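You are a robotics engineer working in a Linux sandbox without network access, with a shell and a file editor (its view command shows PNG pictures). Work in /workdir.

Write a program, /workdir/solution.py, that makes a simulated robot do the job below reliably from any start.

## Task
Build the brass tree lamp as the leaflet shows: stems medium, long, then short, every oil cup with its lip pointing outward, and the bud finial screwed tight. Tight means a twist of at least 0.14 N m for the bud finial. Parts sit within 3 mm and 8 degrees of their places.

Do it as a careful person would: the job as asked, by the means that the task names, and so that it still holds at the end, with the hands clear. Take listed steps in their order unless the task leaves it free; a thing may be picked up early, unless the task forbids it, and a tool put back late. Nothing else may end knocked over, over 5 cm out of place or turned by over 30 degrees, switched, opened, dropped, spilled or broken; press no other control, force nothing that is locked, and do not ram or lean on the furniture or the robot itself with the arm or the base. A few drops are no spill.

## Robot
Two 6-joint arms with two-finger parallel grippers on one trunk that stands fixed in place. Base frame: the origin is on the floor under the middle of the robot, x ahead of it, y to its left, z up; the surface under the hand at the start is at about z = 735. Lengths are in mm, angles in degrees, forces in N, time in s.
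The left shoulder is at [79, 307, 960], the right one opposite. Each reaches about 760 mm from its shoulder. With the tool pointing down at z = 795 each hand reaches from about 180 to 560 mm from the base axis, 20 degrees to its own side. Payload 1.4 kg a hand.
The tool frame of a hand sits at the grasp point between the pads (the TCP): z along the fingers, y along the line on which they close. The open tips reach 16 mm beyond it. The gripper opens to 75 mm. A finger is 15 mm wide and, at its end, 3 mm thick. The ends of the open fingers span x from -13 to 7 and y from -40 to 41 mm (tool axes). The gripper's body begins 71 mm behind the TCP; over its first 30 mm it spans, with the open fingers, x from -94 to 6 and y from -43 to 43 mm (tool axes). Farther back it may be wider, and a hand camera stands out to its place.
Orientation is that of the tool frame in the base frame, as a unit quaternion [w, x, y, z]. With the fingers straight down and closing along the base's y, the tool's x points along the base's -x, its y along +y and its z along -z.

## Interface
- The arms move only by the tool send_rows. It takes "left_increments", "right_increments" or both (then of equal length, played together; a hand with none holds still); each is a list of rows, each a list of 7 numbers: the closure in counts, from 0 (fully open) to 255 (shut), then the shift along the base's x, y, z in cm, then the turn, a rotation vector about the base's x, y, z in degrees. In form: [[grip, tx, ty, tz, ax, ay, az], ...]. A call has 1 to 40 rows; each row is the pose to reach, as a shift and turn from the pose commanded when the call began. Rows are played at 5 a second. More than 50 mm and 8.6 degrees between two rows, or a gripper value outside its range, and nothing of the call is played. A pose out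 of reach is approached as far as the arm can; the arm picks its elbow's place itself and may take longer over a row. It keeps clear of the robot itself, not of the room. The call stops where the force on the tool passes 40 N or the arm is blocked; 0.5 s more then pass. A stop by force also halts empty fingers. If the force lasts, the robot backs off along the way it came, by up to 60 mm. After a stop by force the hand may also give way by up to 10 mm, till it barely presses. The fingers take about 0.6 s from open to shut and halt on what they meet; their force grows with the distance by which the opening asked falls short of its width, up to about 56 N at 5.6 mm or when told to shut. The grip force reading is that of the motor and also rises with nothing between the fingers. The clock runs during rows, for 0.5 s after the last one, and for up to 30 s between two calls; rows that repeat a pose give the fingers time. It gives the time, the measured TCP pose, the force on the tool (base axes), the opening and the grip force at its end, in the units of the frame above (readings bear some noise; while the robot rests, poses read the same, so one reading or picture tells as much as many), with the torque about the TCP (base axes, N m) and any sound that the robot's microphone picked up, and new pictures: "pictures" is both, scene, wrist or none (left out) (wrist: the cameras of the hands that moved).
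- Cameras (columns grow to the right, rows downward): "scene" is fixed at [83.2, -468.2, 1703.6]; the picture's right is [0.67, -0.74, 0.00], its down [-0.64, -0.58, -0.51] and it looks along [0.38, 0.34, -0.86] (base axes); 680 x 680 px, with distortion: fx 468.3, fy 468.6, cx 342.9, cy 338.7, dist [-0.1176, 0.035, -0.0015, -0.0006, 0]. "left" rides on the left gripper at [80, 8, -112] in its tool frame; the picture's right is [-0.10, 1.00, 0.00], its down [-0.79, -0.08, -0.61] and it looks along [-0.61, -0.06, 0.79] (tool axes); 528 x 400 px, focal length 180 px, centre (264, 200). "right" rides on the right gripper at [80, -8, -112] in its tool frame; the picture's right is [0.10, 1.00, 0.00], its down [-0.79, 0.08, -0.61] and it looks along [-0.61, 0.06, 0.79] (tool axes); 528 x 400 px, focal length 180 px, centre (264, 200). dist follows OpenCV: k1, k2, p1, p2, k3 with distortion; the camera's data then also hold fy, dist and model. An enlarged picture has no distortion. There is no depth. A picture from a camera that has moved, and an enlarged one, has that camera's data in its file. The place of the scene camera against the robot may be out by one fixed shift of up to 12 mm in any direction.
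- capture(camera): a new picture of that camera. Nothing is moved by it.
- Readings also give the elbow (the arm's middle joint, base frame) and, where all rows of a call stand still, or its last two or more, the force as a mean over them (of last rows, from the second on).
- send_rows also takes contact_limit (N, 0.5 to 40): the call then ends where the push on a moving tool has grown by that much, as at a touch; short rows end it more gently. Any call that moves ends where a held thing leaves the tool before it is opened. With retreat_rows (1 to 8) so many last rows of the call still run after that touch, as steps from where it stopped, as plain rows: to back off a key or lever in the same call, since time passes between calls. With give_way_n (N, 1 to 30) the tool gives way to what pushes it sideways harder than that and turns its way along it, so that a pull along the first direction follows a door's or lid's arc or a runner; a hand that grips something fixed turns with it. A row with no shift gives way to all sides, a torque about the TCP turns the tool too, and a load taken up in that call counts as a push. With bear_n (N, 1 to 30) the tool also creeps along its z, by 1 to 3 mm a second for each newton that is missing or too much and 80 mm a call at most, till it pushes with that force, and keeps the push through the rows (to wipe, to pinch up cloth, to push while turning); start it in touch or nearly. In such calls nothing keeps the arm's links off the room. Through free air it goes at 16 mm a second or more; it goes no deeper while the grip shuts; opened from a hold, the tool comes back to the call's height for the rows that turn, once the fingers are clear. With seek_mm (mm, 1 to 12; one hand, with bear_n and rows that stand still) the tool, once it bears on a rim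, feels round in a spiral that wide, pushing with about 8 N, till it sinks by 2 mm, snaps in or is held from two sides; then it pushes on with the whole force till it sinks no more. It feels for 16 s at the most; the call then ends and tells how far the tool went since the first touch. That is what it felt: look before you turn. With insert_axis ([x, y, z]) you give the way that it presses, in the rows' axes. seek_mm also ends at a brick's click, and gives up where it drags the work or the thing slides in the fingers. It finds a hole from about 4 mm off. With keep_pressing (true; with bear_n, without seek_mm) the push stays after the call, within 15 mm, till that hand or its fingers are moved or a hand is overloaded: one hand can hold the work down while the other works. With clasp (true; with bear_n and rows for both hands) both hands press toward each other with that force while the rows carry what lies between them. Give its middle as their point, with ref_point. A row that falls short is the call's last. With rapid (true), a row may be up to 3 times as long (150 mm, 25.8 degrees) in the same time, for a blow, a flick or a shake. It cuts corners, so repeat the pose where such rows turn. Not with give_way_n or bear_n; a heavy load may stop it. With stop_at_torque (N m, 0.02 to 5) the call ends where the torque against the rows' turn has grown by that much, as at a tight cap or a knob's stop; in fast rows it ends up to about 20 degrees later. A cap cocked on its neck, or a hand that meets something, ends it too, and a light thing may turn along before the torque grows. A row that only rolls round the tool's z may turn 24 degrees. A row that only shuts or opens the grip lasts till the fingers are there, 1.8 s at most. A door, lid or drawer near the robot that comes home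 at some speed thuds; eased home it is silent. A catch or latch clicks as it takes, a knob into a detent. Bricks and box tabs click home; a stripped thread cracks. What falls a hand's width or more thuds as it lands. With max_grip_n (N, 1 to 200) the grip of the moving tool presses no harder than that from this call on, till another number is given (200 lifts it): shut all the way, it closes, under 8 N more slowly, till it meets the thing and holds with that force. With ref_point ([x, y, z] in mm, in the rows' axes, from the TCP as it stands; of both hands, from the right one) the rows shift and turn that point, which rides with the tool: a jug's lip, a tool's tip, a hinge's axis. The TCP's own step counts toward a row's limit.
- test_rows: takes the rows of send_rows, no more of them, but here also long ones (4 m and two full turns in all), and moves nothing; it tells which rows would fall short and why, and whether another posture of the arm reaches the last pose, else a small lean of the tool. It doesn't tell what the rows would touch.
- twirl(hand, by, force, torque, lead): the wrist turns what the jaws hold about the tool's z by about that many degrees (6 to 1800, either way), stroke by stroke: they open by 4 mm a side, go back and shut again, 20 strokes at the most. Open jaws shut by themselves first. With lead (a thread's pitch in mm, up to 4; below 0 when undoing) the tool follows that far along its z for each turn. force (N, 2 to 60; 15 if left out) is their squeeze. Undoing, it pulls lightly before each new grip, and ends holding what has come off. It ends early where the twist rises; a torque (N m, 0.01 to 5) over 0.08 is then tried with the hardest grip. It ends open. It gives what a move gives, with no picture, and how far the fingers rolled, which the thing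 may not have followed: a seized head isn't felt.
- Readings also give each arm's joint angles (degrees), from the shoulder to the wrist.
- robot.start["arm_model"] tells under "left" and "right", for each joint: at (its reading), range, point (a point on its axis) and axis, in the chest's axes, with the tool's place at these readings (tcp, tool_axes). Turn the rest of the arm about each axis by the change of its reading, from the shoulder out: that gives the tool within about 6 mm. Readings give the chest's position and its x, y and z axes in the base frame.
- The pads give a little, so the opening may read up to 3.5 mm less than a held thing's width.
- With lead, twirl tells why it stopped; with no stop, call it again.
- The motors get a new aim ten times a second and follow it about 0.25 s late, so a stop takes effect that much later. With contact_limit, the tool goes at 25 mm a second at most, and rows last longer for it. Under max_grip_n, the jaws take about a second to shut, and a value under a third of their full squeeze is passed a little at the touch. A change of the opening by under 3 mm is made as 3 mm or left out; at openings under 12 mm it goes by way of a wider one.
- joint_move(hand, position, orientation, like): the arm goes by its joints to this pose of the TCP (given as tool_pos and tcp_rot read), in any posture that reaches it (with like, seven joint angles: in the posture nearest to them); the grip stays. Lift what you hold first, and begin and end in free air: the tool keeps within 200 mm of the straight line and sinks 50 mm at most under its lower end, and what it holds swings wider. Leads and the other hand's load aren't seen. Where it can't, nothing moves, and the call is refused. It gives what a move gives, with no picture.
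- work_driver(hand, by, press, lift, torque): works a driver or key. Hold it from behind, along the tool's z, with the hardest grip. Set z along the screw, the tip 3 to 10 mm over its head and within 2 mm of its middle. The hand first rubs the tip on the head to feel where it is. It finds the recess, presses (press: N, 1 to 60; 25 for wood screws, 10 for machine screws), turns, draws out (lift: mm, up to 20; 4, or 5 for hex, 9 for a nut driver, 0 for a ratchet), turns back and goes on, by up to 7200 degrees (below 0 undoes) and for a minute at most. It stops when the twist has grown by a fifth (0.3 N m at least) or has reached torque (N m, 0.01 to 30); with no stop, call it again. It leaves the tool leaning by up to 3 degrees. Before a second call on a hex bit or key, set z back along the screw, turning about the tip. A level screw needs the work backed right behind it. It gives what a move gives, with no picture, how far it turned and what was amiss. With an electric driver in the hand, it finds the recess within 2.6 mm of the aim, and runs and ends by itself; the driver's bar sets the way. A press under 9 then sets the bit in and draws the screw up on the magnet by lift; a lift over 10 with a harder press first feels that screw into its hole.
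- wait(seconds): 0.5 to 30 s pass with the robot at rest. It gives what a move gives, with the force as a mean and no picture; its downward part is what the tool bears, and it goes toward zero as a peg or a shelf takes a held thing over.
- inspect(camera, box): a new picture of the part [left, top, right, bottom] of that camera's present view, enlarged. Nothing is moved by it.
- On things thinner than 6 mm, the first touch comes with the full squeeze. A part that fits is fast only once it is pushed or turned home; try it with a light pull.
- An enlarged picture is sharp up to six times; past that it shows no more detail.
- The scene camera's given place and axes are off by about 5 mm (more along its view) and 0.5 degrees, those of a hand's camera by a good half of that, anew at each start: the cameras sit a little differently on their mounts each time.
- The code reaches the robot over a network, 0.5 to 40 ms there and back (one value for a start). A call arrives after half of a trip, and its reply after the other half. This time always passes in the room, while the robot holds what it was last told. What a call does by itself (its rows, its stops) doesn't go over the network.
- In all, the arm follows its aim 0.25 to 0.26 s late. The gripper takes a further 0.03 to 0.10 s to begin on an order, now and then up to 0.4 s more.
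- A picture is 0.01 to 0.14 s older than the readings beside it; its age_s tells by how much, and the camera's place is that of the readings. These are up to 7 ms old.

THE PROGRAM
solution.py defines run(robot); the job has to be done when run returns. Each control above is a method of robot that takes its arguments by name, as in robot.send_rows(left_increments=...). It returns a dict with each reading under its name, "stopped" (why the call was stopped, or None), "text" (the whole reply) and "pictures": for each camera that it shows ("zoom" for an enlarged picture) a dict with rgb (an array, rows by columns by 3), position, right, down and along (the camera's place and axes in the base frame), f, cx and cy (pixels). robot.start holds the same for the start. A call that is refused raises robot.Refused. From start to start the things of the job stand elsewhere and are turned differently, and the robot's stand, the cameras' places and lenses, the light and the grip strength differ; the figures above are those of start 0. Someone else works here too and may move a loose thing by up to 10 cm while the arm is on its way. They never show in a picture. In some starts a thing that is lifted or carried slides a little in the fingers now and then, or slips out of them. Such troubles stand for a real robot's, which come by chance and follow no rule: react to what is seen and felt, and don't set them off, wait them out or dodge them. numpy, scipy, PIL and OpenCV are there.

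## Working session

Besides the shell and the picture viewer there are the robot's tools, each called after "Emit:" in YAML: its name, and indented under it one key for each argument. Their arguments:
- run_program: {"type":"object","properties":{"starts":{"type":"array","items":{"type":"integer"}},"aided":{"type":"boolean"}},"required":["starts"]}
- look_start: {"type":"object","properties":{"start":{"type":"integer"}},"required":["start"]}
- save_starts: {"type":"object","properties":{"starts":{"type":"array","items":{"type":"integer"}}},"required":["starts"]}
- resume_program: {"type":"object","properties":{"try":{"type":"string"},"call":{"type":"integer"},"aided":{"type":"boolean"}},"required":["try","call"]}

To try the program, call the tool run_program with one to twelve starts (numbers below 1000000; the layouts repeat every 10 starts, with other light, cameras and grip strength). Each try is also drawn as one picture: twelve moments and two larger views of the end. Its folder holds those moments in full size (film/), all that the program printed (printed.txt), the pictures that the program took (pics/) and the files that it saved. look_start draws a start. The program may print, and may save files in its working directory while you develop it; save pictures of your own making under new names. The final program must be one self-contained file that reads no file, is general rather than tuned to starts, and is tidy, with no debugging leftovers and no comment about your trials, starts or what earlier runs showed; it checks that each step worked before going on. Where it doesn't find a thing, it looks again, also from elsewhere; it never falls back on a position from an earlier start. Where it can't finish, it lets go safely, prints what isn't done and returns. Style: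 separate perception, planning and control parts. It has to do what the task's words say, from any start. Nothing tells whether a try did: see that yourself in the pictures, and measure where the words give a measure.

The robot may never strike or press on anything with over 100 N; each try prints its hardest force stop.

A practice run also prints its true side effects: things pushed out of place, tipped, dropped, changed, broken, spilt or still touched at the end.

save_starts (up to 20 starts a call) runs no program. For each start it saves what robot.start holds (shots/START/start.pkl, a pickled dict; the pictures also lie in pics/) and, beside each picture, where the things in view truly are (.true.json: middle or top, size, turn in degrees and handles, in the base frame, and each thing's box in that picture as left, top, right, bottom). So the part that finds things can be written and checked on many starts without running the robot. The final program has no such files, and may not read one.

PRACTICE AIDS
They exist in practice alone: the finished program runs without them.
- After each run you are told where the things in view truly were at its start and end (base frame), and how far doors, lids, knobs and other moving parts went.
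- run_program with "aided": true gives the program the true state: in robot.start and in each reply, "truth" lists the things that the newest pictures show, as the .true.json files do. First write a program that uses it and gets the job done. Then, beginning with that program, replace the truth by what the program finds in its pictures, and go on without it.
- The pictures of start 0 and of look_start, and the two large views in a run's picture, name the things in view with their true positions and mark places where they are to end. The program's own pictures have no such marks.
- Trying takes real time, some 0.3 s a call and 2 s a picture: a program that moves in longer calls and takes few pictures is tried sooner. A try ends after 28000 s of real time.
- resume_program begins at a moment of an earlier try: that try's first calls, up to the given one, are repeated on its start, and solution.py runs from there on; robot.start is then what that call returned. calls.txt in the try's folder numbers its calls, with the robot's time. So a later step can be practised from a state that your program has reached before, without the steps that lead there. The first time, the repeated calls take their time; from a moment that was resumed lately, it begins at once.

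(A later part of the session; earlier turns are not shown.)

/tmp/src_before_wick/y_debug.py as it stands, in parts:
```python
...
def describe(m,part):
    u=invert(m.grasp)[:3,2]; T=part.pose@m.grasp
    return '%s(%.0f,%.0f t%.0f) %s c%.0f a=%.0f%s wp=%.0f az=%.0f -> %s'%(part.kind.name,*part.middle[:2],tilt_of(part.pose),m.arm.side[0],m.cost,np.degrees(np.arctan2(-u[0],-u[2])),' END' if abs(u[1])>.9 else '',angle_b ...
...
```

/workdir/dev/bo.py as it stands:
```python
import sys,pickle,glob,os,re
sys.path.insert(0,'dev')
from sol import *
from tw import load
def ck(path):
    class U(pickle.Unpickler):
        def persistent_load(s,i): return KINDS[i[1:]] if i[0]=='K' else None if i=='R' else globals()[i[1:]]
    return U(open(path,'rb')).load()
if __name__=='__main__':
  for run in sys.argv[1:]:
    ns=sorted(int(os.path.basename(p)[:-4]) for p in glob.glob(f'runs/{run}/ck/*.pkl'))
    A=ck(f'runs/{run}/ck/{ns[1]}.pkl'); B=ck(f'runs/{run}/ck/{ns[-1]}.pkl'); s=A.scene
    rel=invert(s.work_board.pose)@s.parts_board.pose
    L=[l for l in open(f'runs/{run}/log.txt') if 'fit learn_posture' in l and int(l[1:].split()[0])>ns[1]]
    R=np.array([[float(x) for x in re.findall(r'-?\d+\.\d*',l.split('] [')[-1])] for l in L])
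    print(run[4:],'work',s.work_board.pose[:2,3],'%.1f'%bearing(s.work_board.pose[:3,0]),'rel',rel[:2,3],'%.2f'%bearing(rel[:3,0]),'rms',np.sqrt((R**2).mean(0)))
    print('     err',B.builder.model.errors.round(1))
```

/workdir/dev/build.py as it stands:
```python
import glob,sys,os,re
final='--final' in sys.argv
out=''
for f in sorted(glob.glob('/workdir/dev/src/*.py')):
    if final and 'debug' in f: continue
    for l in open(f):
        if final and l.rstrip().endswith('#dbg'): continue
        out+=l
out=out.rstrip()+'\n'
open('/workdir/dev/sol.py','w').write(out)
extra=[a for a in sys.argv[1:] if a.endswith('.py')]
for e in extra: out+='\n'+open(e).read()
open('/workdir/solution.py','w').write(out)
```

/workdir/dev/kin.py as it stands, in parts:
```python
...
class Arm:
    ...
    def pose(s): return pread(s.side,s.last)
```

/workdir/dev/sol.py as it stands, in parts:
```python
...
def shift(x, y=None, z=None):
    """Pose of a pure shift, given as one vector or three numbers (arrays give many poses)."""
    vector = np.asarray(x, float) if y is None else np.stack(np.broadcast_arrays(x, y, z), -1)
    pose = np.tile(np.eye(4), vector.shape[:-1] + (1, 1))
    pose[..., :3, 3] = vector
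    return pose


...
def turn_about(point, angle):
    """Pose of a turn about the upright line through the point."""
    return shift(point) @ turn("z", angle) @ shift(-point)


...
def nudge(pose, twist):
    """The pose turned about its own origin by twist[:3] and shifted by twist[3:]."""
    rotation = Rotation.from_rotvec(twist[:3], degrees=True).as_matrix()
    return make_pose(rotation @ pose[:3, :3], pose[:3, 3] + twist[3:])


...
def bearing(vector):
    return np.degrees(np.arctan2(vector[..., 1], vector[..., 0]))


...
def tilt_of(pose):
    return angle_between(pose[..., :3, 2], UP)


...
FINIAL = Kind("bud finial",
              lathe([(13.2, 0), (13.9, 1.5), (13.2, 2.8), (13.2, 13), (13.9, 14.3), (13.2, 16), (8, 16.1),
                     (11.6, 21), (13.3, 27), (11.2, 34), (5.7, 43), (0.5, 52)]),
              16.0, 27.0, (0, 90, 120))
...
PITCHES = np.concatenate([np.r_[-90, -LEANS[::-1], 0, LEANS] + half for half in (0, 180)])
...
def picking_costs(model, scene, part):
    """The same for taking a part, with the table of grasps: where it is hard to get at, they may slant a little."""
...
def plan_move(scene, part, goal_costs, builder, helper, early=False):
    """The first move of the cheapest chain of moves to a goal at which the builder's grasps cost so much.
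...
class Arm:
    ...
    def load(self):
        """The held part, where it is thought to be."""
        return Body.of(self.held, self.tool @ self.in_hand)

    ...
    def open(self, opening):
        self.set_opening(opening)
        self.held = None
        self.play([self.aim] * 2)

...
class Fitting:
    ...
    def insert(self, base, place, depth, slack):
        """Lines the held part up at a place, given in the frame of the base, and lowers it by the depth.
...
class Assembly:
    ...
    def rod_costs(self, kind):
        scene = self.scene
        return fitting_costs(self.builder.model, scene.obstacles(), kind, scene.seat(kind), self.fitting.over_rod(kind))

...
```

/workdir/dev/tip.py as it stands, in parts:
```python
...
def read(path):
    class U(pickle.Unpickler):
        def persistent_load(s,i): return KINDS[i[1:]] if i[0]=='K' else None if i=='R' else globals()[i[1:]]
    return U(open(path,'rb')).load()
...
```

View /tmp/m.png

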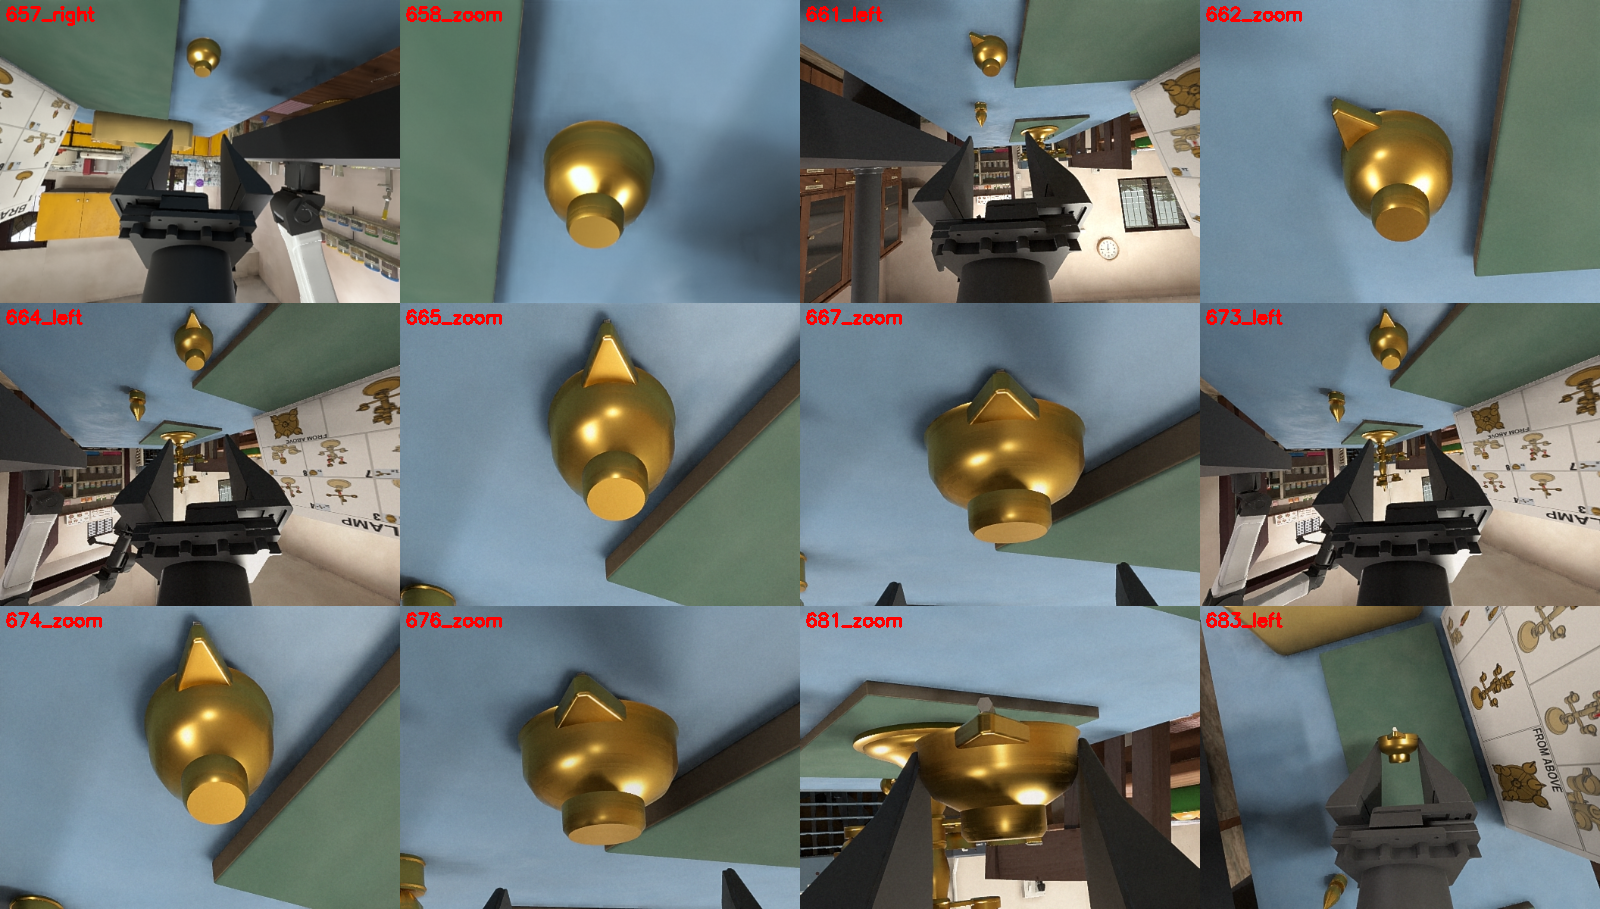

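Emit:
run_program:
  starts: [96,97,98,99,106,107]

```text
start 96: the program ran to its end; ended at 1057 s after 714 calls; force stops 0; side effects: none; picture: runs/026_start96/film.png
truly, at the start (base frame, mm): medium lamp stem middle [646.0, -322.0, 757.0], turned -5.0 degrees; four-armed crown middle [520.0, 140.0, 759.0], turned -90.0 degrees; brass oil cup middle [406.0, 339.0, 760.0], turned 150.0 degrees; brass oil cup middle [487.0, 366.0, 760.0], turned 100.0 degrees; brass oil cup middle [561.0, 360.0, 760.0], turned 110.0 degrees; brass oil cup middle [393.0, 112.0, 760.0], turned -15.0 degrees; long lamp stem middle [573.0, -425.0, 777.0], turned -90.0 degrees; three-armed crown middle [448.0, -499.0, 759.0], turned -128.0 degrees; brass oil cup middle [400.0, 224.0, 760.0], turned 45.0 degrees; brass oil cup middle [486.0, 275.0, 760.0], turned -110.0 degrees; brass oil cup middle [563.0, 272.0, 760.0], turned -30.0 degrees; short lamp stem middle [573.0, -490.0, 761.0], turned -90.0 degrees; bud finial middle [669.0, -210.0, 748.0], turned -31.0 degrees; lamp foot middle [478.0, -260.0, 863.0], turned -90.0 degrees; lamp parts board middle [488.0, 230.0, 741.0], turned -90.0 degrees; lamp work board middle [488.0, -330.0, 747.0], turned -90.0 degrees
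truly, at the end (base frame, mm): medium lamp stem middle [476.0, -259.0, 809.0], turned -6.0 degrees; four-armed crown middle [477.0, -259.0, 843.0], turned 180.0 degrees; brass oil cup middle [417.0, -199.0, 848.0], turned 136.0 degrees; brass oil cup middle [446.0, -204.0, 932.0], turned 119.0 degrees; brass oil cup middle [445.0, -313.0, 932.0], turned -120.0 degrees; brass oil cup middle [538.0, -198.0, 848.0], turned 45.0 degrees; long lamp stem middle [476.0, -259.0, 885.0], turned -59.0 degrees; three-armed crown middle [491.0, -259.0, 927.0], turned -91.0 degrees; brass oil cup middle [537.0, -260.0, 932.0], turned 0.0 degrees; brass oil cup middle [416.0, -321.0, 848.0], turned -135.0 degrees; brass oil cup middle [538.0, -320.0, 848.0], turned -46.0 degrees; short lamp stem middle [476.0, -259.0, 953.0], turned -69.0 degrees; bud finial middle [477.0, -259.0, 993.0], turned -59.0 degrees; green school t-shirt middle [423.0, 561.0, 769.0], its own corners (two of the hem, then the upper outer ends) [[436.0, 528.0, 745.0], [440.0, 554.0, 740.0], [508.0, 619.0, 740.0], [321.0, 534.0, 740.0]], the middle of its top edge [405.0, 605.0, 741.0], 22% lying open; washing basket middle [420.0, 555.0, 780.0], turned 0.0 degrees; lamp work board middle [488.0, -330.0, 747.0], turned -90.0 degrees
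Setback in setting a cup on the four-armed crown: the oil cup is not under the hand
The lamp is built and the finial is tight.

start 97: the program ran to its end; ended at 757 s after 416 calls; force stops 0; side effects: none; picture: runs/026_start97/film.png
truly, at the start (base frame, mm): medium lamp stem middle [642.0, -250.0, 753.0], turned -125.0 degrees; four-armed crown middle [520.0, 140.0, 759.0], turned -90.0 degrees; brass oil cup middle [416.0, 360.0, 760.0], turned 60.0 degrees; brass oil cup middle [487.0, 366.0, 760.0], turned 100.0 degrees; brass oil cup middle [561.0, 360.0, 760.0], turned 110.0 degrees; brass oil cup middle [398.0, 84.0, 760.0], turned -155.0 degrees; long lamp stem middle [573.0, -425.0, 777.0], turned -90.0 degrees; three-armed crown middle [442.0, -451.0, 759.0], turned -23.0 degrees; brass oil cup middle [349.0, 273.0, 747.0], turned -128.0 degrees; brass oil cup middle [486.0, 275.0, 760.0], turned -110.0 degrees; brass oil cup middle [563.0, 259.0, 760.0], turned -180.0 degrees; short lamp stem middle [342.0, -344.0, 751.0], turned 97.0 degrees; bud finial middle [616.0, -358.0, 752.0], turned 2.0 degrees; lamp foot middle [478.0, -260.0, 863.0], turned -90.0 degrees; green school t-shirt middle [423.0, 561.0, 769.0], its own corners (two of the hem, then the upper outer ends) [[436.0, 528.0, 745.0], [440.0, 554.0, 740.0], [508.0, 619.0, 740.0], [321.0, 534.0, 740.0]], the middle of its top edge [405.0, 605.0, 741.0], 22% lying open; washing basket middle [420.0, 555.0, 780.0], turned 0.0 degrees
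truly, at the end (base frame, mm): medium lamp stem middle [477.0, -260.0, 809.0], turned -154.0 degrees; four-armed crown middle [520.0, 140.0, 759.0], turned -90.0 degrees; brass oil cup middle [416.0, 360.0, 760.0], turned 60.0 degrees; brass oil cup middle [487.0, 366.0, 760.0], turned 100.0 degrees; brass oil cup middle [561.0, 360.0, 760.0], turned 110.0 degrees; brass oil cup middle [398.0, 84.0, 760.0], turned -155.0 degrees; long lamp stem middle [573.0, -425.0, 777.0], turned -90.0 degrees; three-armed crown middle [442.0, -451.0, 759.0], turned -23.0 degrees; brass oil cup middle [349.0, 273.0, 747.0], turned -128.0 degrees; brass oil cup middle [486.0, 275.0, 760.0], turned -110.0 degrees; brass oil cup middle [563.0, 259.0, 760.0], turned -180.0 degrees; short lamp stem middle [342.0, -344.0, 751.0], turned 97.0 degrees; bud finial middle [616.0, -358.0, 752.0], turned 3.0 degrees; green school t-shirt middle [423.0, 561.0, 769.0], its own corners (two of the hem, then the upper outer ends) [[436.0, 528.0, 745.0], [440.0, 554.0, 740.0], [508.0, 619.0, 740.0], [321.0, 534.0, 740.0]], the middle of its top edge [405.0, 605.0, 741.0], 22% lying open; washing basket middle [420.0, 555.0, 780.0], turned 0.0 degrees; lamp foot middle [478.0, -260.0, 863.0], turned -90.0 degrees
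Setback in fitting the four-armed crown: no way to take the bud finial
Setback in fitting the four-armed crown: no way to take the bud finial
Setback in fitting the four-armed crown: no way to take the bud finial
Setback in fitting the four-armed crown: no way to take the bud finial
Setback in fitting the four-armed crown: no way to take the bud finial
Setback in fitting the four-armed crown: no way to take the bud finial
Setback in fitting the four-armed crown: no way to take the bud finial
Setback in fitting the four-armed crown: no way to take the bud finial
Setback in fitting the four-armed crown: no way to take the bud finial
Setback in fitting the four-armed crown: no way to take the bud finial
Setback in fitting the four-armed crown: no way to take the bud finial
Setback in fitting the four-armed crown: no way to take the bud finial
Setback in fitting the four-armed crown: no way to take the bud finial
Setback in fitting the four-armed crown: no way to take the bud finial
Setback in fitting the four-armed crown: no way to take the bud finial
Setback in fitting the four-armed crown: no way to take the bud finial
Setback in fitting the four-armed crown: no way to take the bud finial
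Setback in fitting the four-armed crown: no way to take the bud finial
Setback in fitting the four-armed crown: no way to take the bud finial
Setback in fitting the four-armed crown: no way to take the bud finial
Setback in fitting the four-armed crown: no way to take the bud finial
Not done: fitting the four-armed crown; setting a cup on the four-armed crown; fitting the long stem; fitting the three-armed crown; setting a cup on the three-armed crown; fitting the short stem; fitting the bud finial; tightening the finial

start 98: the program ran to its end; ended at 1344 s after 897 calls; force stops 0; side effects: none; picture: runs/026_start98/film.png
truly, at the start (base frame, mm): medium lamp stem middle [646.0, -233.0, 753.0], turned 91.0 degrees; four-armed crown middle [516.0, 241.0, 759.0], turned -87.0 degrees; brass oil cup middle [401.0, 456.0, 760.0], turned 63.0 degrees; brass oil cup middle [472.0, 465.0, 760.0], turned 103.0 degrees; brass oil cup middle [546.0, 463.0, 760.0], turned 113.0 degrees; brass oil cup middle [380.0, 192.0, 760.0], turned 157.0 degrees; long lamp stem middle [482.0, -424.0, 777.0], turned 86.0 degrees; three-armed crown middle [451.0, -323.0, 759.0], turned -180.0 degrees; brass oil cup middle [380.0, 330.0, 760.0], turned 51.0 degrees; brass oil cup middle [475.0, 374.0, 760.0], turned -107.0 degrees; brass oil cup middle [552.0, 375.0, 760.0], turned -27.0 degrees; short lamp stem middle [573.0, -390.0, 761.0], turned -90.0 degrees; bud finial middle [654.0, -175.0, 748.0], turned -111.0 degrees; washing basket middle [420.0, 655.0, 780.0], turned 0.0 degrees; green school t-shirt middle [423.0, 661.0, 769.0], its own corners (two of the hem, then the upper outer ends) [[436.0, 628.0, 745.0], [440.0, 654.0, 740.0],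 [508.0, 719.0, 740.0], [321.0, 634.0, 740.0]], the middle of its top edge [405.0, 705.0, 741.0], 22% lying open; lamp parts board middle [480.0, 329.0, 741.0], turned -87.0 degrees
truly, at the end (base frame, mm): medium lamp stem middle [477.0, -161.0, 809.0], turned -1.0 degrees; four-armed crown middle [477.0, -161.0, 843.0], turned -90.0 degrees; brass oil cup middle [537.0, -160.0, 932.0], turned -1.0 degrees; brass oil cup middle [445.0, -107.0, 932.0], turned 120.0 degrees; brass oil cup middle [445.0, -215.0, 932.0], turned -120.0 degrees; brass oil cup middle [536.0, -100.0, 848.0], turned 44.0 degrees; long lamp stem middle [477.0, -161.0, 885.0], turned 122.0 degrees; three-armed crown middle [469.0, -173.0, 927.0], turned 150.0 degrees; brass oil cup middle [537.0, -222.0, 848.0], turned -46.0 degrees; brass oil cup middle [417.0, -222.0, 848.0], turned -135.0 degrees; brass oil cup middle [416.0, -102.0, 848.0], turned 135.0 degrees; short lamp stem middle [477.0, -161.0, 953.0], turned -22.0 degrees; bud finial middle [477.0, -161.0, 993.0], turned 93.0 degrees; lamp parts board middle [480.0, 329.0, 741.0], turned -87.0 degrees; leaflet middle [672.0, 321.0, 882.0], turned -89.0 degrees; lamp work board middle [488.0, -230.0, 747.0], turned -90.0 degrees
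Setback in fitting the four-armed crown: the bud finial slipped out of the fingers
Setback in fitting the four-armed crown: a pose is out of reach
Setback in fitting the four-armed crown: the bud finial needs another grasp
Setback in fitting the four-armed crown: the four-armed crown needs another grasp
Setback in fitting the four-armed crown: the four-armed crown needs another grasp
Setback in setting a cup on the four-armed crown: the oil cup is not under the hand
Setback in setting a cup on the four-armed crown: the oil cup did not stay in its place
The lamp is built and the finial is tight.

start 99: the program ran to its end; ended at 1638 s after 1104 calls; force stops 0; side effects: none; picture: runs/026_start99/film.png
truly, at the start (base frame, mm): medium lamp stem middle [592.0, -255.0, 769.0], turned 125.0 degrees; four-armed crown middle [520.0, 140.0, 759.0], turned -90.0 degrees; brass oil cup middle [416.0, 360.0, 760.0], turned 60.0 degrees; brass oil cup middle [487.0, 366.0, 760.0], turned 100.0 degrees; brass oil cup middle [561.0, 360.0, 760.0], turned 110.0 degrees; brass oil cup middle [391.0, 161.0, 760.0], turned -54.0 degrees; long lamp stem middle [563.0, -398.0, 777.0], turned -7.0 degrees; three-armed crown middle [413.0, -466.0, 759.0], turned 105.0 degrees; brass oil cup middle [351.0, 256.0, 747.0], turned -110.0 degrees; brass oil cup middle [486.0, 275.0, 760.0], turned -110.0 degrees; brass oil cup middle [563.0, 272.0, 760.0], turned -30.0 degrees; short lamp stem middle [594.0, -514.0, 761.0], turned -29.0 degrees; bud finial middle [655.0, -313.0, 748.0], turned 156.0 degrees; lamp foot middle [478.0, -260.0, 863.0], turned -90.0 degrees; lamp work board middle [488.0, -330.0, 747.0], turned -90.0 degrees; green school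 t-shirt middle [423.0, 561.0, 769.0], its own corners (two of the hem, then the upper outer ends) [[436.0, 528.0, 745.0], [440.0, 554.0, 740.0], [508.0, 619.0, 740.0], [321.0, 534.0, 740.0]], the middle of its top edge [405.0, 605.0, 741.0], 22% lying open
truly, at the end (base frame, mm): medium lamp stem middle [478.0, -260.0, 809.0], turned 175.0 degrees; four-armed crown middle [477.0, -260.0, 843.0], turned -177.0 degrees; brass oil cup middle [539.0, -262.0, 932.0], turned 0.0 degrees; brass oil cup middle [414.0, -202.0, 848.0], turned 138.0 degrees; brass oil cup middle [445.0, -314.0, 932.0], turned -121.0 degrees; brass oil cup middle [540.0, -318.0, 848.0], turned -46.0 degrees; long lamp stem middle [477.0, -261.0, 885.0], turned 8.0 degrees; three-armed crown middle [470.0, -273.0, 927.0], turned 149.0 degrees; brass oil cup middle [446.0, -206.0, 932.0], turned 119.0 degrees; brass oil cup middle [420.0, -325.0, 848.0], turned -132.0 degrees; brass oil cup middle [534.0, -197.0, 848.0], turned 48.0 degrees; short lamp stem middle [477.0, -261.0, 953.0], turned 59.0 degrees; bud finial middle [478.0, -261.0, 993.0], turned 15.0 degrees; green school t-shirt middle [423.0, 561.0, 769.0], its own corners (two of the hem, then the upper outer ends) [[436.0, 528.0, 745.0], [440.0, 554.0, 740.0], [508.0, 619.0, 740.0], [321.0, 534.0, 740.0]], the middle of its top edge [405.0, 605.0, 741.0], 22% lying open; washing basket middle [420.0, 555.0, 780.0], turned 0.0 degrees; lamp foot middle [478.0, -261.0, 863.0], turned -90.0 degrees
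Setback in setting a cup on the four-armed crown: the oil cup did not stay in its place
Setback in setting a cup on the four-armed crown: the oil cup does not go into its place
Setback in setting a cup on the four-armed crown: the oil cup does not go into its place
The lamp is built and the finial is tight.

start 106: the program ran to its end; ended at 1090 s after 717 calls; force stops 0; side effects: none; picture: runs/026_start106/film.png
truly, at the start (base frame, mm): medium lamp stem middle [646.0, -322.0, 757.0], turned -5.0 degrees; four-armed crown middle [520.0, 140.0, 759.0], turned -90.0 degrees; brass oil cup middle [406.0, 339.0, 760.0], turned 150.0 degrees; brass oil cup middle [487.0, 366.0, 760.0], turned 100.0 degrees; brass oil cup middle [561.0, 360.0, 760.0], turned 110.0 degrees; brass oil cup middle [393.0, 112.0, 760.0], turned -15.0 degrees; long lamp stem middle [573.0, -425.0, 777.0], turned -90.0 degrees; three-armed crown middle [448.0, -499.0, 759.0], turned -128.0 degrees; brass oil cup middle [400.0, 224.0, 760.0], turned 45.0 degrees; brass oil cup middle [486.0, 275.0, 760.0], turned -110.0 degrees; brass oil cup middle [563.0, 272.0, 760.0], turned -30.0 degrees; short lamp stem middle [573.0, -490.0, 761.0], turned -90.0 degrees; bud finial middle [669.0, -210.0, 748.0], turned -31.0 degrees; green school t-shirt middle [423.0, 561.0, 769.0], its own corners (two of the hem, then the upper outer ends) [[436.0, 528.0, 745.0], [440.0, 554.0, 740.0], [508.0, 619.0, 740.0], [321.0, 534.0, 740.0]], the middle of its top edge [405.0, 605.0, 741.0], 22% lying open; washing basket middle [420.0, 555.0, 780.0], turned 0.0 degrees; lamp parts board middle [488.0, 230.0, 741.0], turned -90.0 degrees
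truly, at the end (base frame, mm): medium lamp stem middle [479.0, -261.0, 809.0], turned -25.0 degrees; four-armed crown middle [479.0, -260.0, 843.0], turned -179.0 degrees; brass oil cup middle [417.0, -200.0, 848.0], turned 135.0 degrees; brass oil cup middle [448.0, -206.0, 932.0], turned 118.0 degrees; brass oil cup middle [447.0, -314.0, 932.0], turned -120.0 degrees; brass oil cup middle [539.0, -198.0, 848.0], turned 45.0 degrees; long lamp stem middle [479.0, -261.0, 885.0], turned -59.0 degrees; three-armed crown middle [493.0, -261.0, 927.0], turned -91.0 degrees; brass oil cup middle [419.0, -322.0, 848.0], turned -134.0 degrees; brass oil cup middle [540.0, -261.0, 932.0], turned -1.0 degrees; brass oil cup middle [540.0, -320.0, 848.0], turned -47.0 degrees; short lamp stem middle [478.0, -260.0, 953.0], turned -69.0 degrees; bud finial middle [479.0, -260.0, 993.0], turned -93.0 degrees; green school t-shirt middle [423.0, 561.0, 769.0], its own corners (two of the hem, then the upper outer ends) [[436.0, 528.0, 745.0], [440.0, 554.0, 740.0], [508.0, 619.0, 740.0], [321.0, 534.0, 740.0]], the middle of its top edge [405.0, 605.0, 741.0], 22% lying open; washing basket middle [420.0, 555.0, 780.0], turned 0.0 degrees; lamp work board middle [488.0, -330.0, 747.0], turned -90.0 degrees
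The lamp is built and the finial is tight.

start 107: the program ran to its end; ended at 1641 s after 1061 calls; force stops 0; side effects: none; picture: runs/026_start107/film.png
truly, at the start (base frame, mm): medium lamp stem middle [642.0, -250.0, 753.0], turned -125.0 degrees; four-armed crown middle [520.0, 140.0, 759.0], turned -90.0 degrees; brass oil cup middle [416.0, 360.0, 760.0], turned 60.0 degrees; brass oil cup middle [487.0, 366.0, 760.0], turned 100.0 degrees; brass oil cup middle [561.0, 360.0, 760.0], turned 110.0 degrees; brass oil cup middle [398.0, 84.0, 760.0], turned -155.0 degrees; long lamp stem middle [573.0, -425.0, 777.0], turned -90.0 degrees; three-armed crown middle [442.0, -451.0, 759.0], turned -23.0 degrees; brass oil cup middle [349.0, 273.0, 747.0], turned -128.0 degrees; brass oil cup middle [486.0, 275.0, 760.0], turned -110.0 degrees; brass oil cup middle [563.0, 259.0, 760.0], turned -180.0 degrees; short lamp stem middle [342.0, -344.0, 751.0], turned 97.0 degrees; bud finial middle [616.0, -358.0, 752.0], turned 2.0 degrees; lamp foot middle [478.0, -260.0, 863.0], turned -90.0 degrees; green school t-shirt middle [423.0, 561.0, 769.0], its own corners (two of the hem, then the upper outer ends) [[436.0, 528.0, 745.0], [440.0, 554.0, 740.0], [508.0, 619.0, 740.0], [321.0, 534.0, 740.0]], the middle of its top edge [405.0, 605.0, 741.0], 22% lying open; washing basket middle [420.0, 555.0, 780.0], turned 0.0 degrees
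truly, at the end (base frame, mm): medium lamp stem middle [476.0, -261.0, 809.0], turned -159.0 degrees; four-armed crown middle [476.0, -261.0, 843.0], turned 180.0 degrees; brass oil cup middle [538.0, -261.0, 932.0], turned 0.0 degrees; brass oil cup middle [414.0, -322.0, 848.0], turned -135.0 degrees; brass oil cup middle [444.0, -314.0, 932.0], turned -121.0 degrees; brass oil cup middle [536.0, -322.0, 848.0], turned -47.0 degrees; long lamp stem middle [476.0, -261.0, 885.0], turned -65.0 degrees; three-armed crown middle [469.0, -249.0, 927.0], turned 29.0 degrees; brass oil cup middle [446.0, -207.0, 932.0], turned 119.0 degrees; brass oil cup middle [416.0, -200.0, 848.0], turned 134.0 degrees; brass oil cup middle [537.0, -201.0, 848.0], turned 43.0 degrees; short lamp stem middle [476.0, -261.0, 953.0], turned 34.0 degrees; bud finial middle [477.0, -261.0, 993.0], turned 123.0 degrees; green school t-shirt middle [423.0, 561.0, 769.0], its own corners (two of the hem, then the upper outer ends) [[436.0, 528.0, 745.0], [440.0, 554.0, 740.0], [508.0, 619.0, 740.0], [321.0, 534.0, 740.0]], the middle of its top edge [405.0, 605.0, 741.0], 22% lying open; washing basket middle [420.0, 555.0, 780.0], turned 0.0 degrees; lamp foot middle [477.0, -261.0, 863.0], turned -90.0 degrees
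Setback in fitting the four-armed crown: no way to take the bud finial
Setback in fitting the four-armed crown: no way to take the bud finial
Setback in fitting the four-armed crown: no way to take the bud finial
Setback in fitting the four-armed crown: no way to take the bud finial
Setback in fitting the four-armed crown: no way to take the bud finial
Setback in fitting the four-armed crown: no way to take the bud finial
Setback in fitting the four-armed crown: no way to take the bud finial
Setback in fitting the four-armed crown: no way to take the bud finial
Setback in fitting the four-armed crown: no way to take the bud finial
Setback in fitting the four-armed crown: no way to take the bud finial
Setback in fitting the four-armed crown: no way to take the bud finial
Setback in fitting the four-armed crown: no way to take the bud finial
Setback in fitting the four-armed crown: no way to take the bud finial
Setback in fitting the four-armed crown: no way to take the bud finial
Setback in fitting the four-armed crown: no way to take the bud finial
Setback in fitting the four-armed crown: no way to take the bud finial
Setback in fitting the bud finial: the bud finial needs another grasp
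Setback in fitting the bud finial: the fingers did not close on the bud finial
Setback in fitting the bud finial: the bud finial slipped out of the fingers
The lamp is built and the finial is tight.
```

```bash
cd /workdir && cp solution.py dev/final_v1.py && cat dev/p1.py && cat dev/pl54.py | head -60 && ls runs/026_start97/pics | grep png | tr '\n' ' ' | cut -c1-1800
```

```text
from s2 import *
import sol
NAMES={'medium lamp stem':MEDIUM,'long lamp stem':LONG,'short lamp stem':SHORT,'four-armed crown':LOWER_CROWN,'three-armed crown':UPPER_CROWN,'brass oil cup':CUP,'bud finial':FINIAL}
class A:
    def __init__(s,side): s.side=side; s.model=ArmModel([60,300 if side=='left' else -300,960],shift(80,0,-112))
def truth(s):
    T={}
    for ss in (s,s+10):
        for t in json.load(open(f'shots/{ss}/pics/000_scene.true.json'))['things']: T[(t['name'],tuple(t.get('centre',[0])))]=t
    return list(T.values())
def scene_of(s,rng):
    sc=Scene(); T=truth(s); fy=[t for t in T if t['name']=='lamp foot'][0]['centre'][1]
    sc.work_board=board_body(WORK_BOARD,shift(488,fy-70,747)); sc.parts_board=board_body(PARTS_BOARD,shift(488,fy+490,747)); sc.foot=Body.of(FOOT,shift(478,fy,747))
    for t in T:
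        k=NAMES.get(t['name'])
        if k is None: continue
        R=turn('z',rng.uniform(0,360))@turn('y',t['tilt'])@turn('z',rng.uniform(60,300) if k is CUP else 0) if t['tilt'] else turn('z',t['yaw']+(90 if k is UPPER_CROWN else 0))
        off={CUP:6.5,UPPER_CROWN:14}.get(k,0); P=shift(t['centre'])@R@shift(-k.middle-[off,0,0]); b=Body.of(k,P)
        b.pose=shift(0,0,sc.support(b.middle)-apply(P,k.corners)[:,2].min())@P; sc.loose.append(b)
    return sc
def descr(m,part):
    u=invert(m.grasp)[:3,2]; T=part.pose@m.grasp
    return '%s c%.0f a=%.0f%s wp=%.0f yz=%.2f -> %s'%(m.arm.side[0],m.cost,np.degrees(np.arctan2(-u[0],-u[2])),' END' if abs(u[1])>.9 else '',angle_between(T[:3,2],-UP),T[2,1],'goal' if m.stop is None else '(%.0f,%.0f t%.0f)'%(*m.stop[:2,3],tilt_of(m.stop)))
if __name__=='__main__':
  R,L=A('right'),A('left'); rng=np.random.default_rng(int(sys.argv[1]))
  for s in range(10):
    sc=scene_of(s,rng); t0=time.time(); print('== layout',s)
    for k in STACK:
        steps=[(k,sc.seat(k))]+([(CUP,sc.seat(k)@turn('z',360/k.folds*i)@shift(k.reach,0,SOCKET_FLOOR)) for i in range(k.folds)] if k.reach else [])
        for kind,goal in steps:
            c=[b for b in sc.loose if b.kind is kind]
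            if not c: continue
            part=min(c,key=lambda b:b.middle[1]); out=[]
            gc=grasp_costs(R.model,sc.obstacles(part),kind,goal,(goal[2,3]+70,) if kind is CUP else (980+35+kind.grip_height,))
            d='%s(%.0f,%.0f t%.0f) goal %.1f'%(kind.name,*part.middle[:2],tilt_of(part.pose),gc.min())
            for n in range(4):
                m=plan_move(sc,part,gc,R,L)
                if m is None: out.append('NONE'); break
                out.append(descr(m,part))
                if m.stop is None: break
                part.pose=m.stop
            if kind is not CUP or tilt_of(goal)>1 or len(out)!=2 or m is None or 't0)' not in d or s==0: print('  ',d,' | '.join(out))
            sc.loose.remove(part); part.pose=goal; sc.fitted.append(part)
    print('   time %.1f'%(time.time()-t0))
import sys,glob,re,os,time
sys.path.insert(0,'dev')
import sol
from sol import *
from bo import ck
if sys.argv[1]!='same':
    L=np.array([float(x) for x in sys.argv[1].split(',')]); sol.LEANS=L
    sol.PITCHES=np.concatenate([np.r_[-90, -L[::-1], 0, L] + half for half in (0, 180)])
for run in sys.argv[2:]:
    L=open(f'runs/{run}/log.txt').read().split('\n')
    for kind in (MEDIUM,LOWER_CROWN,LONG):
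        n=[int(l[1:].split()[0]) for l in L if 'CKPT fitting the '+kind.name in l][0]
        A=ck(f'runs/{run}/ck/{n}.pkl'); sc=A.scene; sc.failed_grasps=[]
        part=[p for p in sc.loose if p.kind is kind]
        if not part: continue
        part=part[0]; goal=A.rod_costs(kind); out=[]
        for _ in range(4):
            m=plan_move(sc,part,goal,A.shop.builder,A.shop.helper)
            if m is None: out.append('NONE'); break
            out.append(describe(m,part).replace(kind.name,''))
            if m.stop is None: break
            part.pose=m.stop
        print(run[-2:],kind.name[:3],' | '.join(out),flush=True)
000_left.png 000_right.png 000_scene.png 002_zoom.png 005_zoom.png 007_right.png 009_right.png 012_right.png 014_right.png 017_right.png 019_right.png 022_right.png 024_right.png 025_zoom.png 029_right.png 031_left.png 034_left.png 036_left.png 039_left.png 042_left.png 045_left.png 048_left.png 049_zoom.png 051_left.png 052_zoom.png 054_left.png 055_zoom.png 058_right.png 059_zoom.png 061_right.png 062_zoom.png 064_right.png 065_zoom.png 068_right.png 069_zoom.png 071_right.png 072_zoom.png 075_right.png 076_zoom.png 078_zoom.png 084_zoom.png 087_right.png 090_zoom.png 097_zoom.png 100_right.png 101_zoom.png 103_zoom.png 109_zoom.png 111_zoom.png 115_zoom.png 116_zoom.png 118_zoom.png 119_zoom.png 129_zoom.png 130_zoom.png 134_zoom.png 136_right.png 137_zoom.png 140_right.png 141_zoom.png 143_right.png 144_zoom.png 147_right.png 148_zoom.png 150_right.png 151_zoom.png 154_right.png 155_zoom.png 157_right.png 158_zoom.png 160_right.png 161_zoom.png 164_right.png 165_zoom.png 167_right.png 168_zoom.png 170_right.png 171_zoom.png 174_right.png 175_zoom.png 177_left.png 178_zoom.png 180_left.png 181_zoom.png 183_left.png 184_zoom.png 186_right.png 187_zoom.png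 190_right.png 191_zoom.png 193_right.png 194_zoom.png 196_right.png 197_zoom.png 199_right.png 200_zoom.png 203_right.png 204_zoom.png 206_right.png 207_zoom.png 209_right.png 210_zoom.png 213_right.png 214_zoom.png 216_right.png 217_zoom.png 219_right.png 220_zoom.png 223_right.png 224_zoom.png 226_right.png 227_zoom.png 229_right.png 230_zoom.png 233_right.png 234_zoom.png 236_right.png 237_zoom.png 239_right.png 240_zoom.png 242_left.png 243_zoom.png 245_left.png 246_zoom.png 249_left.png 250_zoom.png 252_right.png 253_zoom.png 255_right.png 256_zoom.png 258_right.png 259_zoom.png 261_right.png 262_zoom.png 264_ri
```

```bash
cd /workdir && python3 - <<'E'
import cv2, numpy as np
names='069_zoom 072_zoom 137_zoom 141_zoom 144_zoom 148_zoom'.split()
ims=[]
for n in names:
    im=cv2.imread(f'runs/026_start97/pics/{n}.png'); im=cv2.resize(im,(528,400)); cv2.putText(im,n,(5,20),0,0.6,(0,0,255),2); ims.append(im)
cv2.imwrite('/tmp/m.png',np.vstack([np.hstack(ims[i:i+3]) for i in range(0,6,3)]))
E
cat dev/src/y_debug.py; cat dev/bo.py | head -30; ls runs | grep -E "7$"; python3 -c "
import json
for t in json.load(open('shots/7/pics/000_scene.true.json'))['things']:
    if 'finial' in t['name']: print(t)"
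```

```text
import pickle, time, os, sys, traceback
np.set_printoptions(precision=2, suppress=True, linewidth=170)
NAMES={'medium lamp stem':MEDIUM,'long lamp stem':LONG,'short lamp stem':SHORT,'four-armed crown':LOWER_CROWN,'three-armed crown':UPPER_CROWN,'brass oil cup':CUP,'bud finial':FINIAL,'lamp foot':FOOT}
class D:
    calls=0; t=0; n=0; shots=[]; truth={}; on=False
def log(*a):
    if D.on: print('[%d %.0fs c%.0f]'%(D.calls,D.t,time.process_time()),*a,file=open('log.txt','a'),flush=True)
class Spy:
    def __init__(s,robot): s.r=robot; s.start=robot.start; s.Refused=robot.Refused; D.on=True; s.note(robot.start)
    def note(s,r):
        D.t=r.get('time',D.t)
        if r.get('truth'): D.truth=r['truth']
    def __getattr__(s,name):
        def call(**kw):
            r=getattr(s.r,name)(**kw); D.calls+=1; s.note(r)
            if r.get('stopped'): log('STOPPED',r['stopped'])
            if name not in('capture','inspect'): pickle.dump((D.calls,name,kw,{k:v for k,v in r.items() if k not in('pictures',)}),open('calls.pkl','ab'))
            extra=[l for l in r['text'].split('\n') if not l.startswith(('time:','left_','right_','chest','stopped')) and 'joints allow' not in l]
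            if extra and name=='send_rows' and any(extra): log('TEXT',' / '.join(extra)[:300])
            return r
        return call
def overlay(p,bodies,clutter=()):
    im=p.rgb.copy()
    for b in bodies:
        pts,uv,n=p.outline(b,p.mask([*clutter,*[o for o in bodies if o is not b and o.colour=='brass']]))
        if not len(pts): continue
        off,w=p.edge_offsets(b.colour,uv,n,3)
        for (u,v),o,ww in zip(uv,off,w): cv2.circle(im,(int(round(u)),int(round(v))),1 if p.focal>250 else 0,(255,0,255) if abs(o)<1.5 and ww>.3 else (255,0,0),-1)
    return im
def show(tag,p,bodies,clutter=()):
    if not D.on: return
    im=overlay(p,bodies,clutter); cv2.putText(im,'%d %s'%(D.calls,tag),(4,16),0,.5,(255,255,0),1)
    os.makedirs('dbg',exist_ok=True); D.n+=1; cv2.imwrite('dbg/%03d_%d_%s.jpg'%(D.n,D.calls,tag.split()[0]),im[...,::-1],[1,85])
_fit=fit
def fit(pictures,bodies,reaches,clutter=()):
    e0=[p.eye.pose for p in pictures]; _fit(pictures,bodies,reaches,clutter)
    if not D.on: return
    who=sys._getframe(1).f_code.co_name
    if who=='track': who=sys._getframe(3).f_code.co_name
    if who not in('explain_blob','<genexpr>') and reaches[-1]<=3:
        for p,e in zip(pictures,e0): show(who+' '+' '.join('%.2f'%b.match for b in bodies),p,bodies,clutter)
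        if who in('learn_posture','find_mount','find_foot','measure_board'): log('  fit',who,np.array([b.match for b in bodies]),*[twist_between(e,p.eye.pose) for p,e in zip(pictures,e0) if max(p.eye.spread)>0])
def describe(m,part):
    u=invert(m.grasp)[:3,2]; T=part.pose@m.grasp
    return '%s(%.0f,%.0f t%.0f) %s c%.0f a=%.0f%s wp=%.0f az=%.0f -> %s'%(part.kind.name,*part.middle[:2],tilt_of(part.pose),m.arm.side[0],m.cost,np.degrees(np.arctan2(-u[0],-u[2])),' END' if abs(u[1])>.9 else '',angle_between(T[:3,2],-UP),bearing(T[:3,1])-90,'goal' if m.stop is None else '(%.0f,%.0f t%.0f)'%(*m.stop[:2,3],tilt_of(m.stop)))
def show_now(shop,arm,tag):
    log(tag,'F',arm.reading('contact_force'),'M',arm.reading('moment'),'lag',arm.lag)
    show(tag,shop.picture(arm,ring(60,0,8)+arm.tool[:3,3]),shop.scene.lamp+shop.loads)

_play=Arm.play
def play(self,rows,**o):
    c=self.commanded; r=_play(self,rows,**o); want=self.model.read_pose(np.asarray(rows)[-1])
    if D.on: print('[%d %.0fs]'%(D.calls,D.t),self.side[0],len(rows),'lag',twist_between(want,self.read_pose),'F',self.reading('contact_force'),'M',self.reading('moment'),'w %.1f'%self.opening,'q',self.joints.round(),o or '',r or '',file=open('moves.txt','a'))
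    return r
Arm.play=play
KINDS={k.name:k for k in KIT+[FOOT]}
class Pk(pickle.Pickler):
    def persistent_id(s,o):
        if isinstance(o,Kind): return 'K'+o.name
        if isinstance(o,Spy): return 'R'
        if isinstance(o,type) and o.__name__ in globals() and globals()[o.__name__] is o and o.__module__==Body.__module__: return 'C'+o.__name__
    def reducer_override(s,o):
        if type(o).__module__==Body.__module__ and hasattr(o,'__dict__') and not isinstance(o,type) and not callable(o):
            return (object.__new__,(type(o),),{k:v for k,v in o.__dict__.items() if k!='reply'})
        return NotImplemented
def checkpoint(A,tag):
    log('==== CKPT',tag); os.makedirs('ck',exist_ok=True)
    try:
        with open('ck/%d.pkl'%D.calls,'wb') as f: Pk(f).dump(A)
    except Exception as e: log('ckpt failed',repr(e))
def restore(robot,path):
    class U(pickle.Unpickler):
        def persistent_load(s,i): return KINDS[i[1:]] if i[0]=='K' else robot if i=='R' else globals()[i[1:]]
    A=U(open(path,'rb')).load(); D.calls=int(os.path.basename(path)[:-4])
    r=robot.start if 'right_tool_pos' in robot.start else robot.wait(seconds=.5)
    for arm in (A.shop.builder,A.shop.helper): arm.reply=r
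    return A
RESUME=None
def resumed(robot,A):
    return restore(robot,RESUME) if RESUME else A
import sys,pickle,glob,os,re
sys.path.insert(0,'dev')
from sol import *
from tw import load
def ck(path):
    class U(pickle.Unpickler):
        def persistent_load(s,i): return KINDS[i[1:]] if i[0]=='K' else None if i=='R' else globals()[i[1:]]
    return U(open(path,'rb')).load()
if __name__=='__main__':
  for run in sys.argv[1:]:
    ns=sorted(int(os.path.basename(p)[:-4]) for p in glob.glob(f'runs/{run}/ck/*.pkl'))
    A=ck(f'runs/{run}/ck/{ns[1]}.pkl'); B=ck(f'runs/{run}/ck/{ns[-1]}.pkl'); s=A.scene
    rel=invert(s.work_board.pose)@s.parts_board.pose
    L=[l for l in open(f'runs/{run}/log.txt') if 'fit learn_posture' in l and int(l[1:].split()[0])>ns[1]]
    R=np.array([[float(x) for x in re.findall(r'-?\d+\.\d*',l.split('] [')[-1])] for l in L])
    print(run[4:],'work',s.work_board.pose[:2,3],'%.1f'%bearing(s.work_board.pose[:3,0]),'rel',rel[:2,3],'%.2f'%bearing(rel[:3,0]),'rms',np.sqrt((R**2).mean(0)))
    print('     err',B.builder.model.errors.round(1))
003_start7
006_start7
007_start7
008_start7
009_start7
010_start7
011_start7
019_start47
022_start67
026_start107
026_start97
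{'name': 'bud finial', 'centre': [616.0, -358.0, 752.0], 'size': [27.0, 27.0, 52.0], 'yaw': 2.0, 'tilt': 127, 'foot_top_z': [725.0, 778.0], 'box': [446, 207, 465, 223]}
```

View /tmp/m.png

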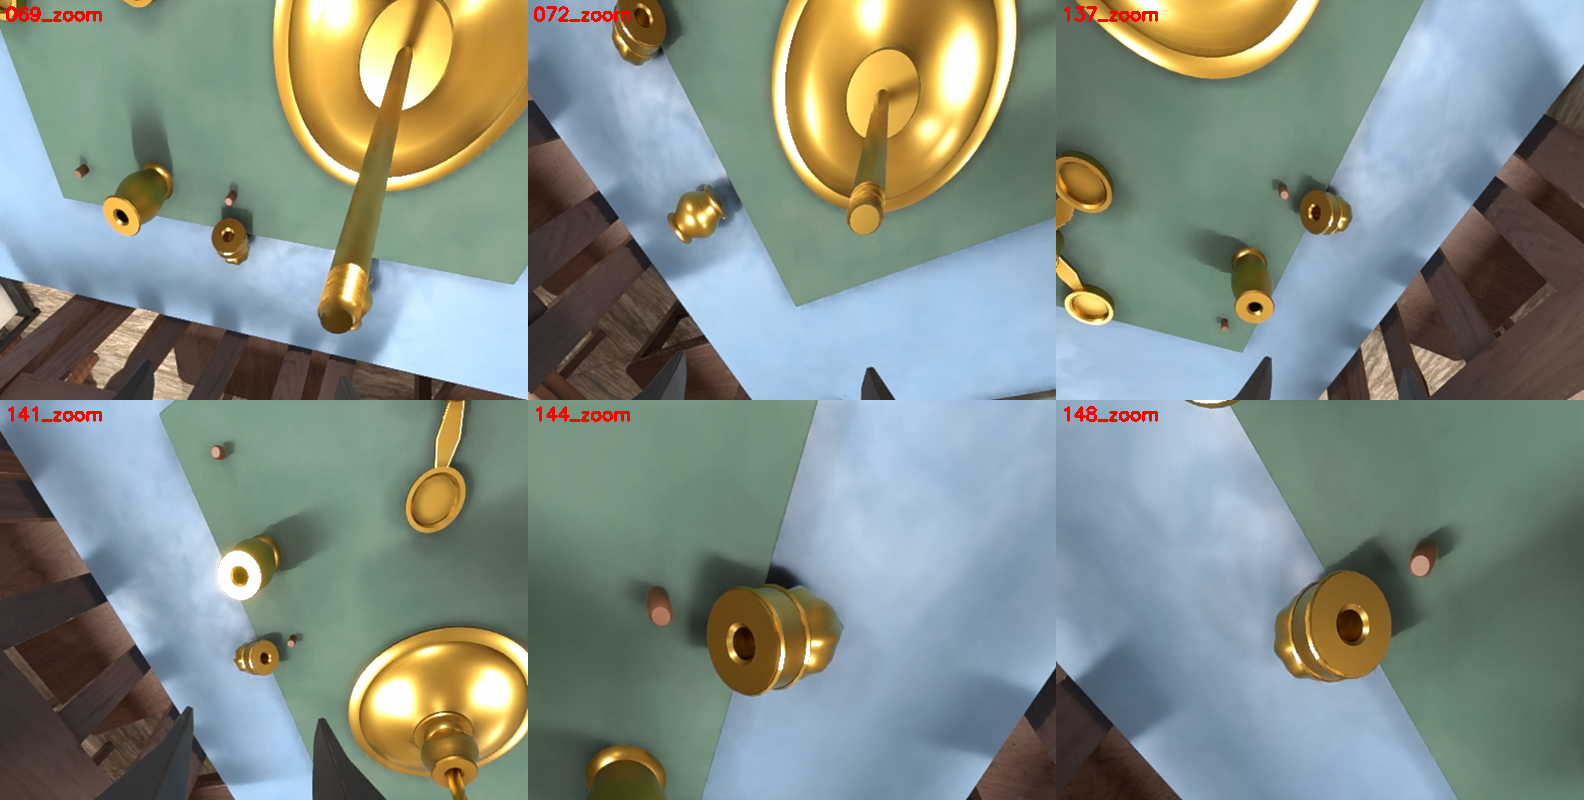

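```bash
cd /workdir && python3 dev/build.py && grep -n -E "finial|CKPT" runs/022_start67/log.txt | head -20 | cut -c1-220; cat > dev/pl97.py <<'E'
import sys,glob,re,os,time
sys.path.insert(0,'dev')
import sol
from sol import *
from bo import ck
for run in sys.argv[1:]:
    L=open(f'runs/{run}/log.txt').read().split('\n')
    n=[int(l[1:].split()[0]) for l in L if 'CKPT fitting the four' in l][0]
    A=ck(f'runs/{run}/ck/{n}.pkl'); sc=A.scene; sc.failed_grasps=[]
    part=[p for p in sc.loose if p.kind is FINIAL][0]
    print(run,part.middle,tilt_of(part.pose),bearing(part.pose[:3,2]))
    p0=part.pose
    for az in (-8,0,8):
      for dt in (-6,0,6):
        part.pose=turn_about(part.middle,az)@nudge(p0@shift(FINIAL.middle),np.r_[0,dt,0,0,0,0])@shift(-FINIAL.middle)
        pk,h=picking_costs(A.builder.model,sc,part)
        fin=np.isfinite(pk)
        cols=sorted(set(np.nonzero(fin)[1]))
        goal=A.rod_costs(FINIAL)
        m=plan_move(sc,part,goal,A.shop.builder,A.shop.helper,True)
        m2=plan_move(sc,part,goal,A.shop.builder,A.shop.helper,False)
        print(az,dt,'min %.1f'%pk.min(),[PITCHES[c] if c<len(PITCHES) else 'E' for c in cols],describe(m,part) if m else None, '|', bool(m2))
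E
python3 dev/pl97.py 022_start67 019_start47 2>&1 | sed 's/np.float64//g' | cut -c1-260
```

```text
1:[0 0s c1] ==== CKPT finding the parts
39:[61 71s c54]   found bud finial [ 616.06 -358.73  747.83] tilt 129 yaw -136 match 0.86
40:[61 71s c54] ==== CKPT fitting the medium stem
45:[64 106s c55] ==== CKPT fitting the medium stem
71:[117 171s c57] ==== CKPT fitting the four-armed crown
75:[118 172s c57] behind bud finial 2.9801849733156374 8.07099837061774
76:[118 172s c58] MOVE bud finial(616,-359 t129) r c31 a=156 wp=28 az=7 -> (284,-602 t129)
78:[121 177s c58] look bud finial 0.92 [ 0.63  3.61  0.78 -3.04  0.23  4.97]
79:[123 179s c58] look bud finial 0.95 [-0.91  3.87 -0.9  -2.13 -0.52  1.02]
80:[126 184s c58] gripped bud finial width 26.3 of 27.0 [ 0.23 -0.37  0.32  0.3  -0.15 -0.1 ]
81:[128 186s c58] in hand bud finial 0.91 [-1.93 -4.08 -0.88 -0.   -0.4  -0.19] width 26.3
83:[133 192s c58] in hand bud finial 0.91 [ 0.26 -0.58  0.16  0.38  0.01 -0.22] width 26.3
85:[140 199s c58] look bud finial 0.36 [ 1.06  1.32 -1.86 -2.44  0.96 -0.59]
107:[182 252s c62] ==== CKPT setting a cup on the four-armed crown
136:[237 317s c70] ==== CKPT setting a cup on the four-armed crown
165:[294 392s c77] ==== CKPT setting a cup on the four-armed crown
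196:[353 460s c84] ==== CKPT setting a cup on the four-armed crown
225:[407 527s c90] ==== CKPT fitting the long stem
241:[439 566s c91] ==== CKPT fitting the three-armed crown
259:[472 599s c94] ==== CKPT setting a cup on the three-armed crown
022_start67 [ 616.06 -358.73  747.83] 128.6853159394949 -0.0016189170804884647
-8 -6 min 1.9 [(148.0), (156.0), (164.0), (172.0)] None | False
-8 0 min 1.6 [(148.0), (156.0), (164.0), (172.0), (180.0)] None | False
-8 6 min 1.4 [(156.0), (164.0), (172.0), (180.0), (188.0)] None | False
0 -6 min 3.0 [(148.0), (156.0), (164.0), (172.0)] None | False
0 0 min 3.0 [(148.0), (156.0), (164.0), (172.0), (180.0)] None | False
0 6 min 2.9 [(156.0), (164.0), (172.0), (180.0), (188.0)] None | False
8 -6 min 4.5 [(141.0), (148.0), (156.0), (164.0)] bud finial(616,-359 t123) r c27 a=141 wp=20 az=14 -> (285,-596 t90) | True
8 0 min 4.2 [(148.0), (156.0), (164.0), (172.0), (180.0)] None | False
8 6 min 3.8 [(156.0), (164.0), (172.0), (180.0), (188.0)] None | False
019_start47 [ 615.03 -361.58  748.52] 127.28585333372394 0.044073171359546214
-8 -6 min 2.4 [(141.0), (148.0), (156.0), (164.0), (172.0)] bud finial(615,-362 t121) r c32 a=141 wp=22 az=-15 -> (296,-586 t90) | True
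-8 0 min 2.1 [(148.0), (156.0), (164.0), (172.0), (180.0)] None | False
-8 6 min 1.7 [(156.0), (164.0), (172.0), (180.0), (188.0)] None | False
0 -6 min 3.2 [(141.0), (148.0), (156.0), (164.0), (172.0)] bud finial(615,-362 t121) r c26 a=141 wp=20 az=4 -> (296,-586 t90) | True
0 0 min 3.4 [(148.0), (156.0), (164.0), (172.0), (180.0)] None | False
0 6 min 2.4 [(156.0), (164.0), (172.0), (180.0), (188.0)] None | False
8 -6 min 5.2 [(141.0), (148.0), (156.0), (164.0)] bud finial(615,-362 t121) r c27 a=141 wp=20 az=12 -> (296,-586 t90) | True
8 0 min 4.5 [(148.0), (156.0), (164.0), (172.0)] None | False
8 6 min 3.6 [(156.0), (164.0), (172.0), (180.0), (188.0)] None | False
```

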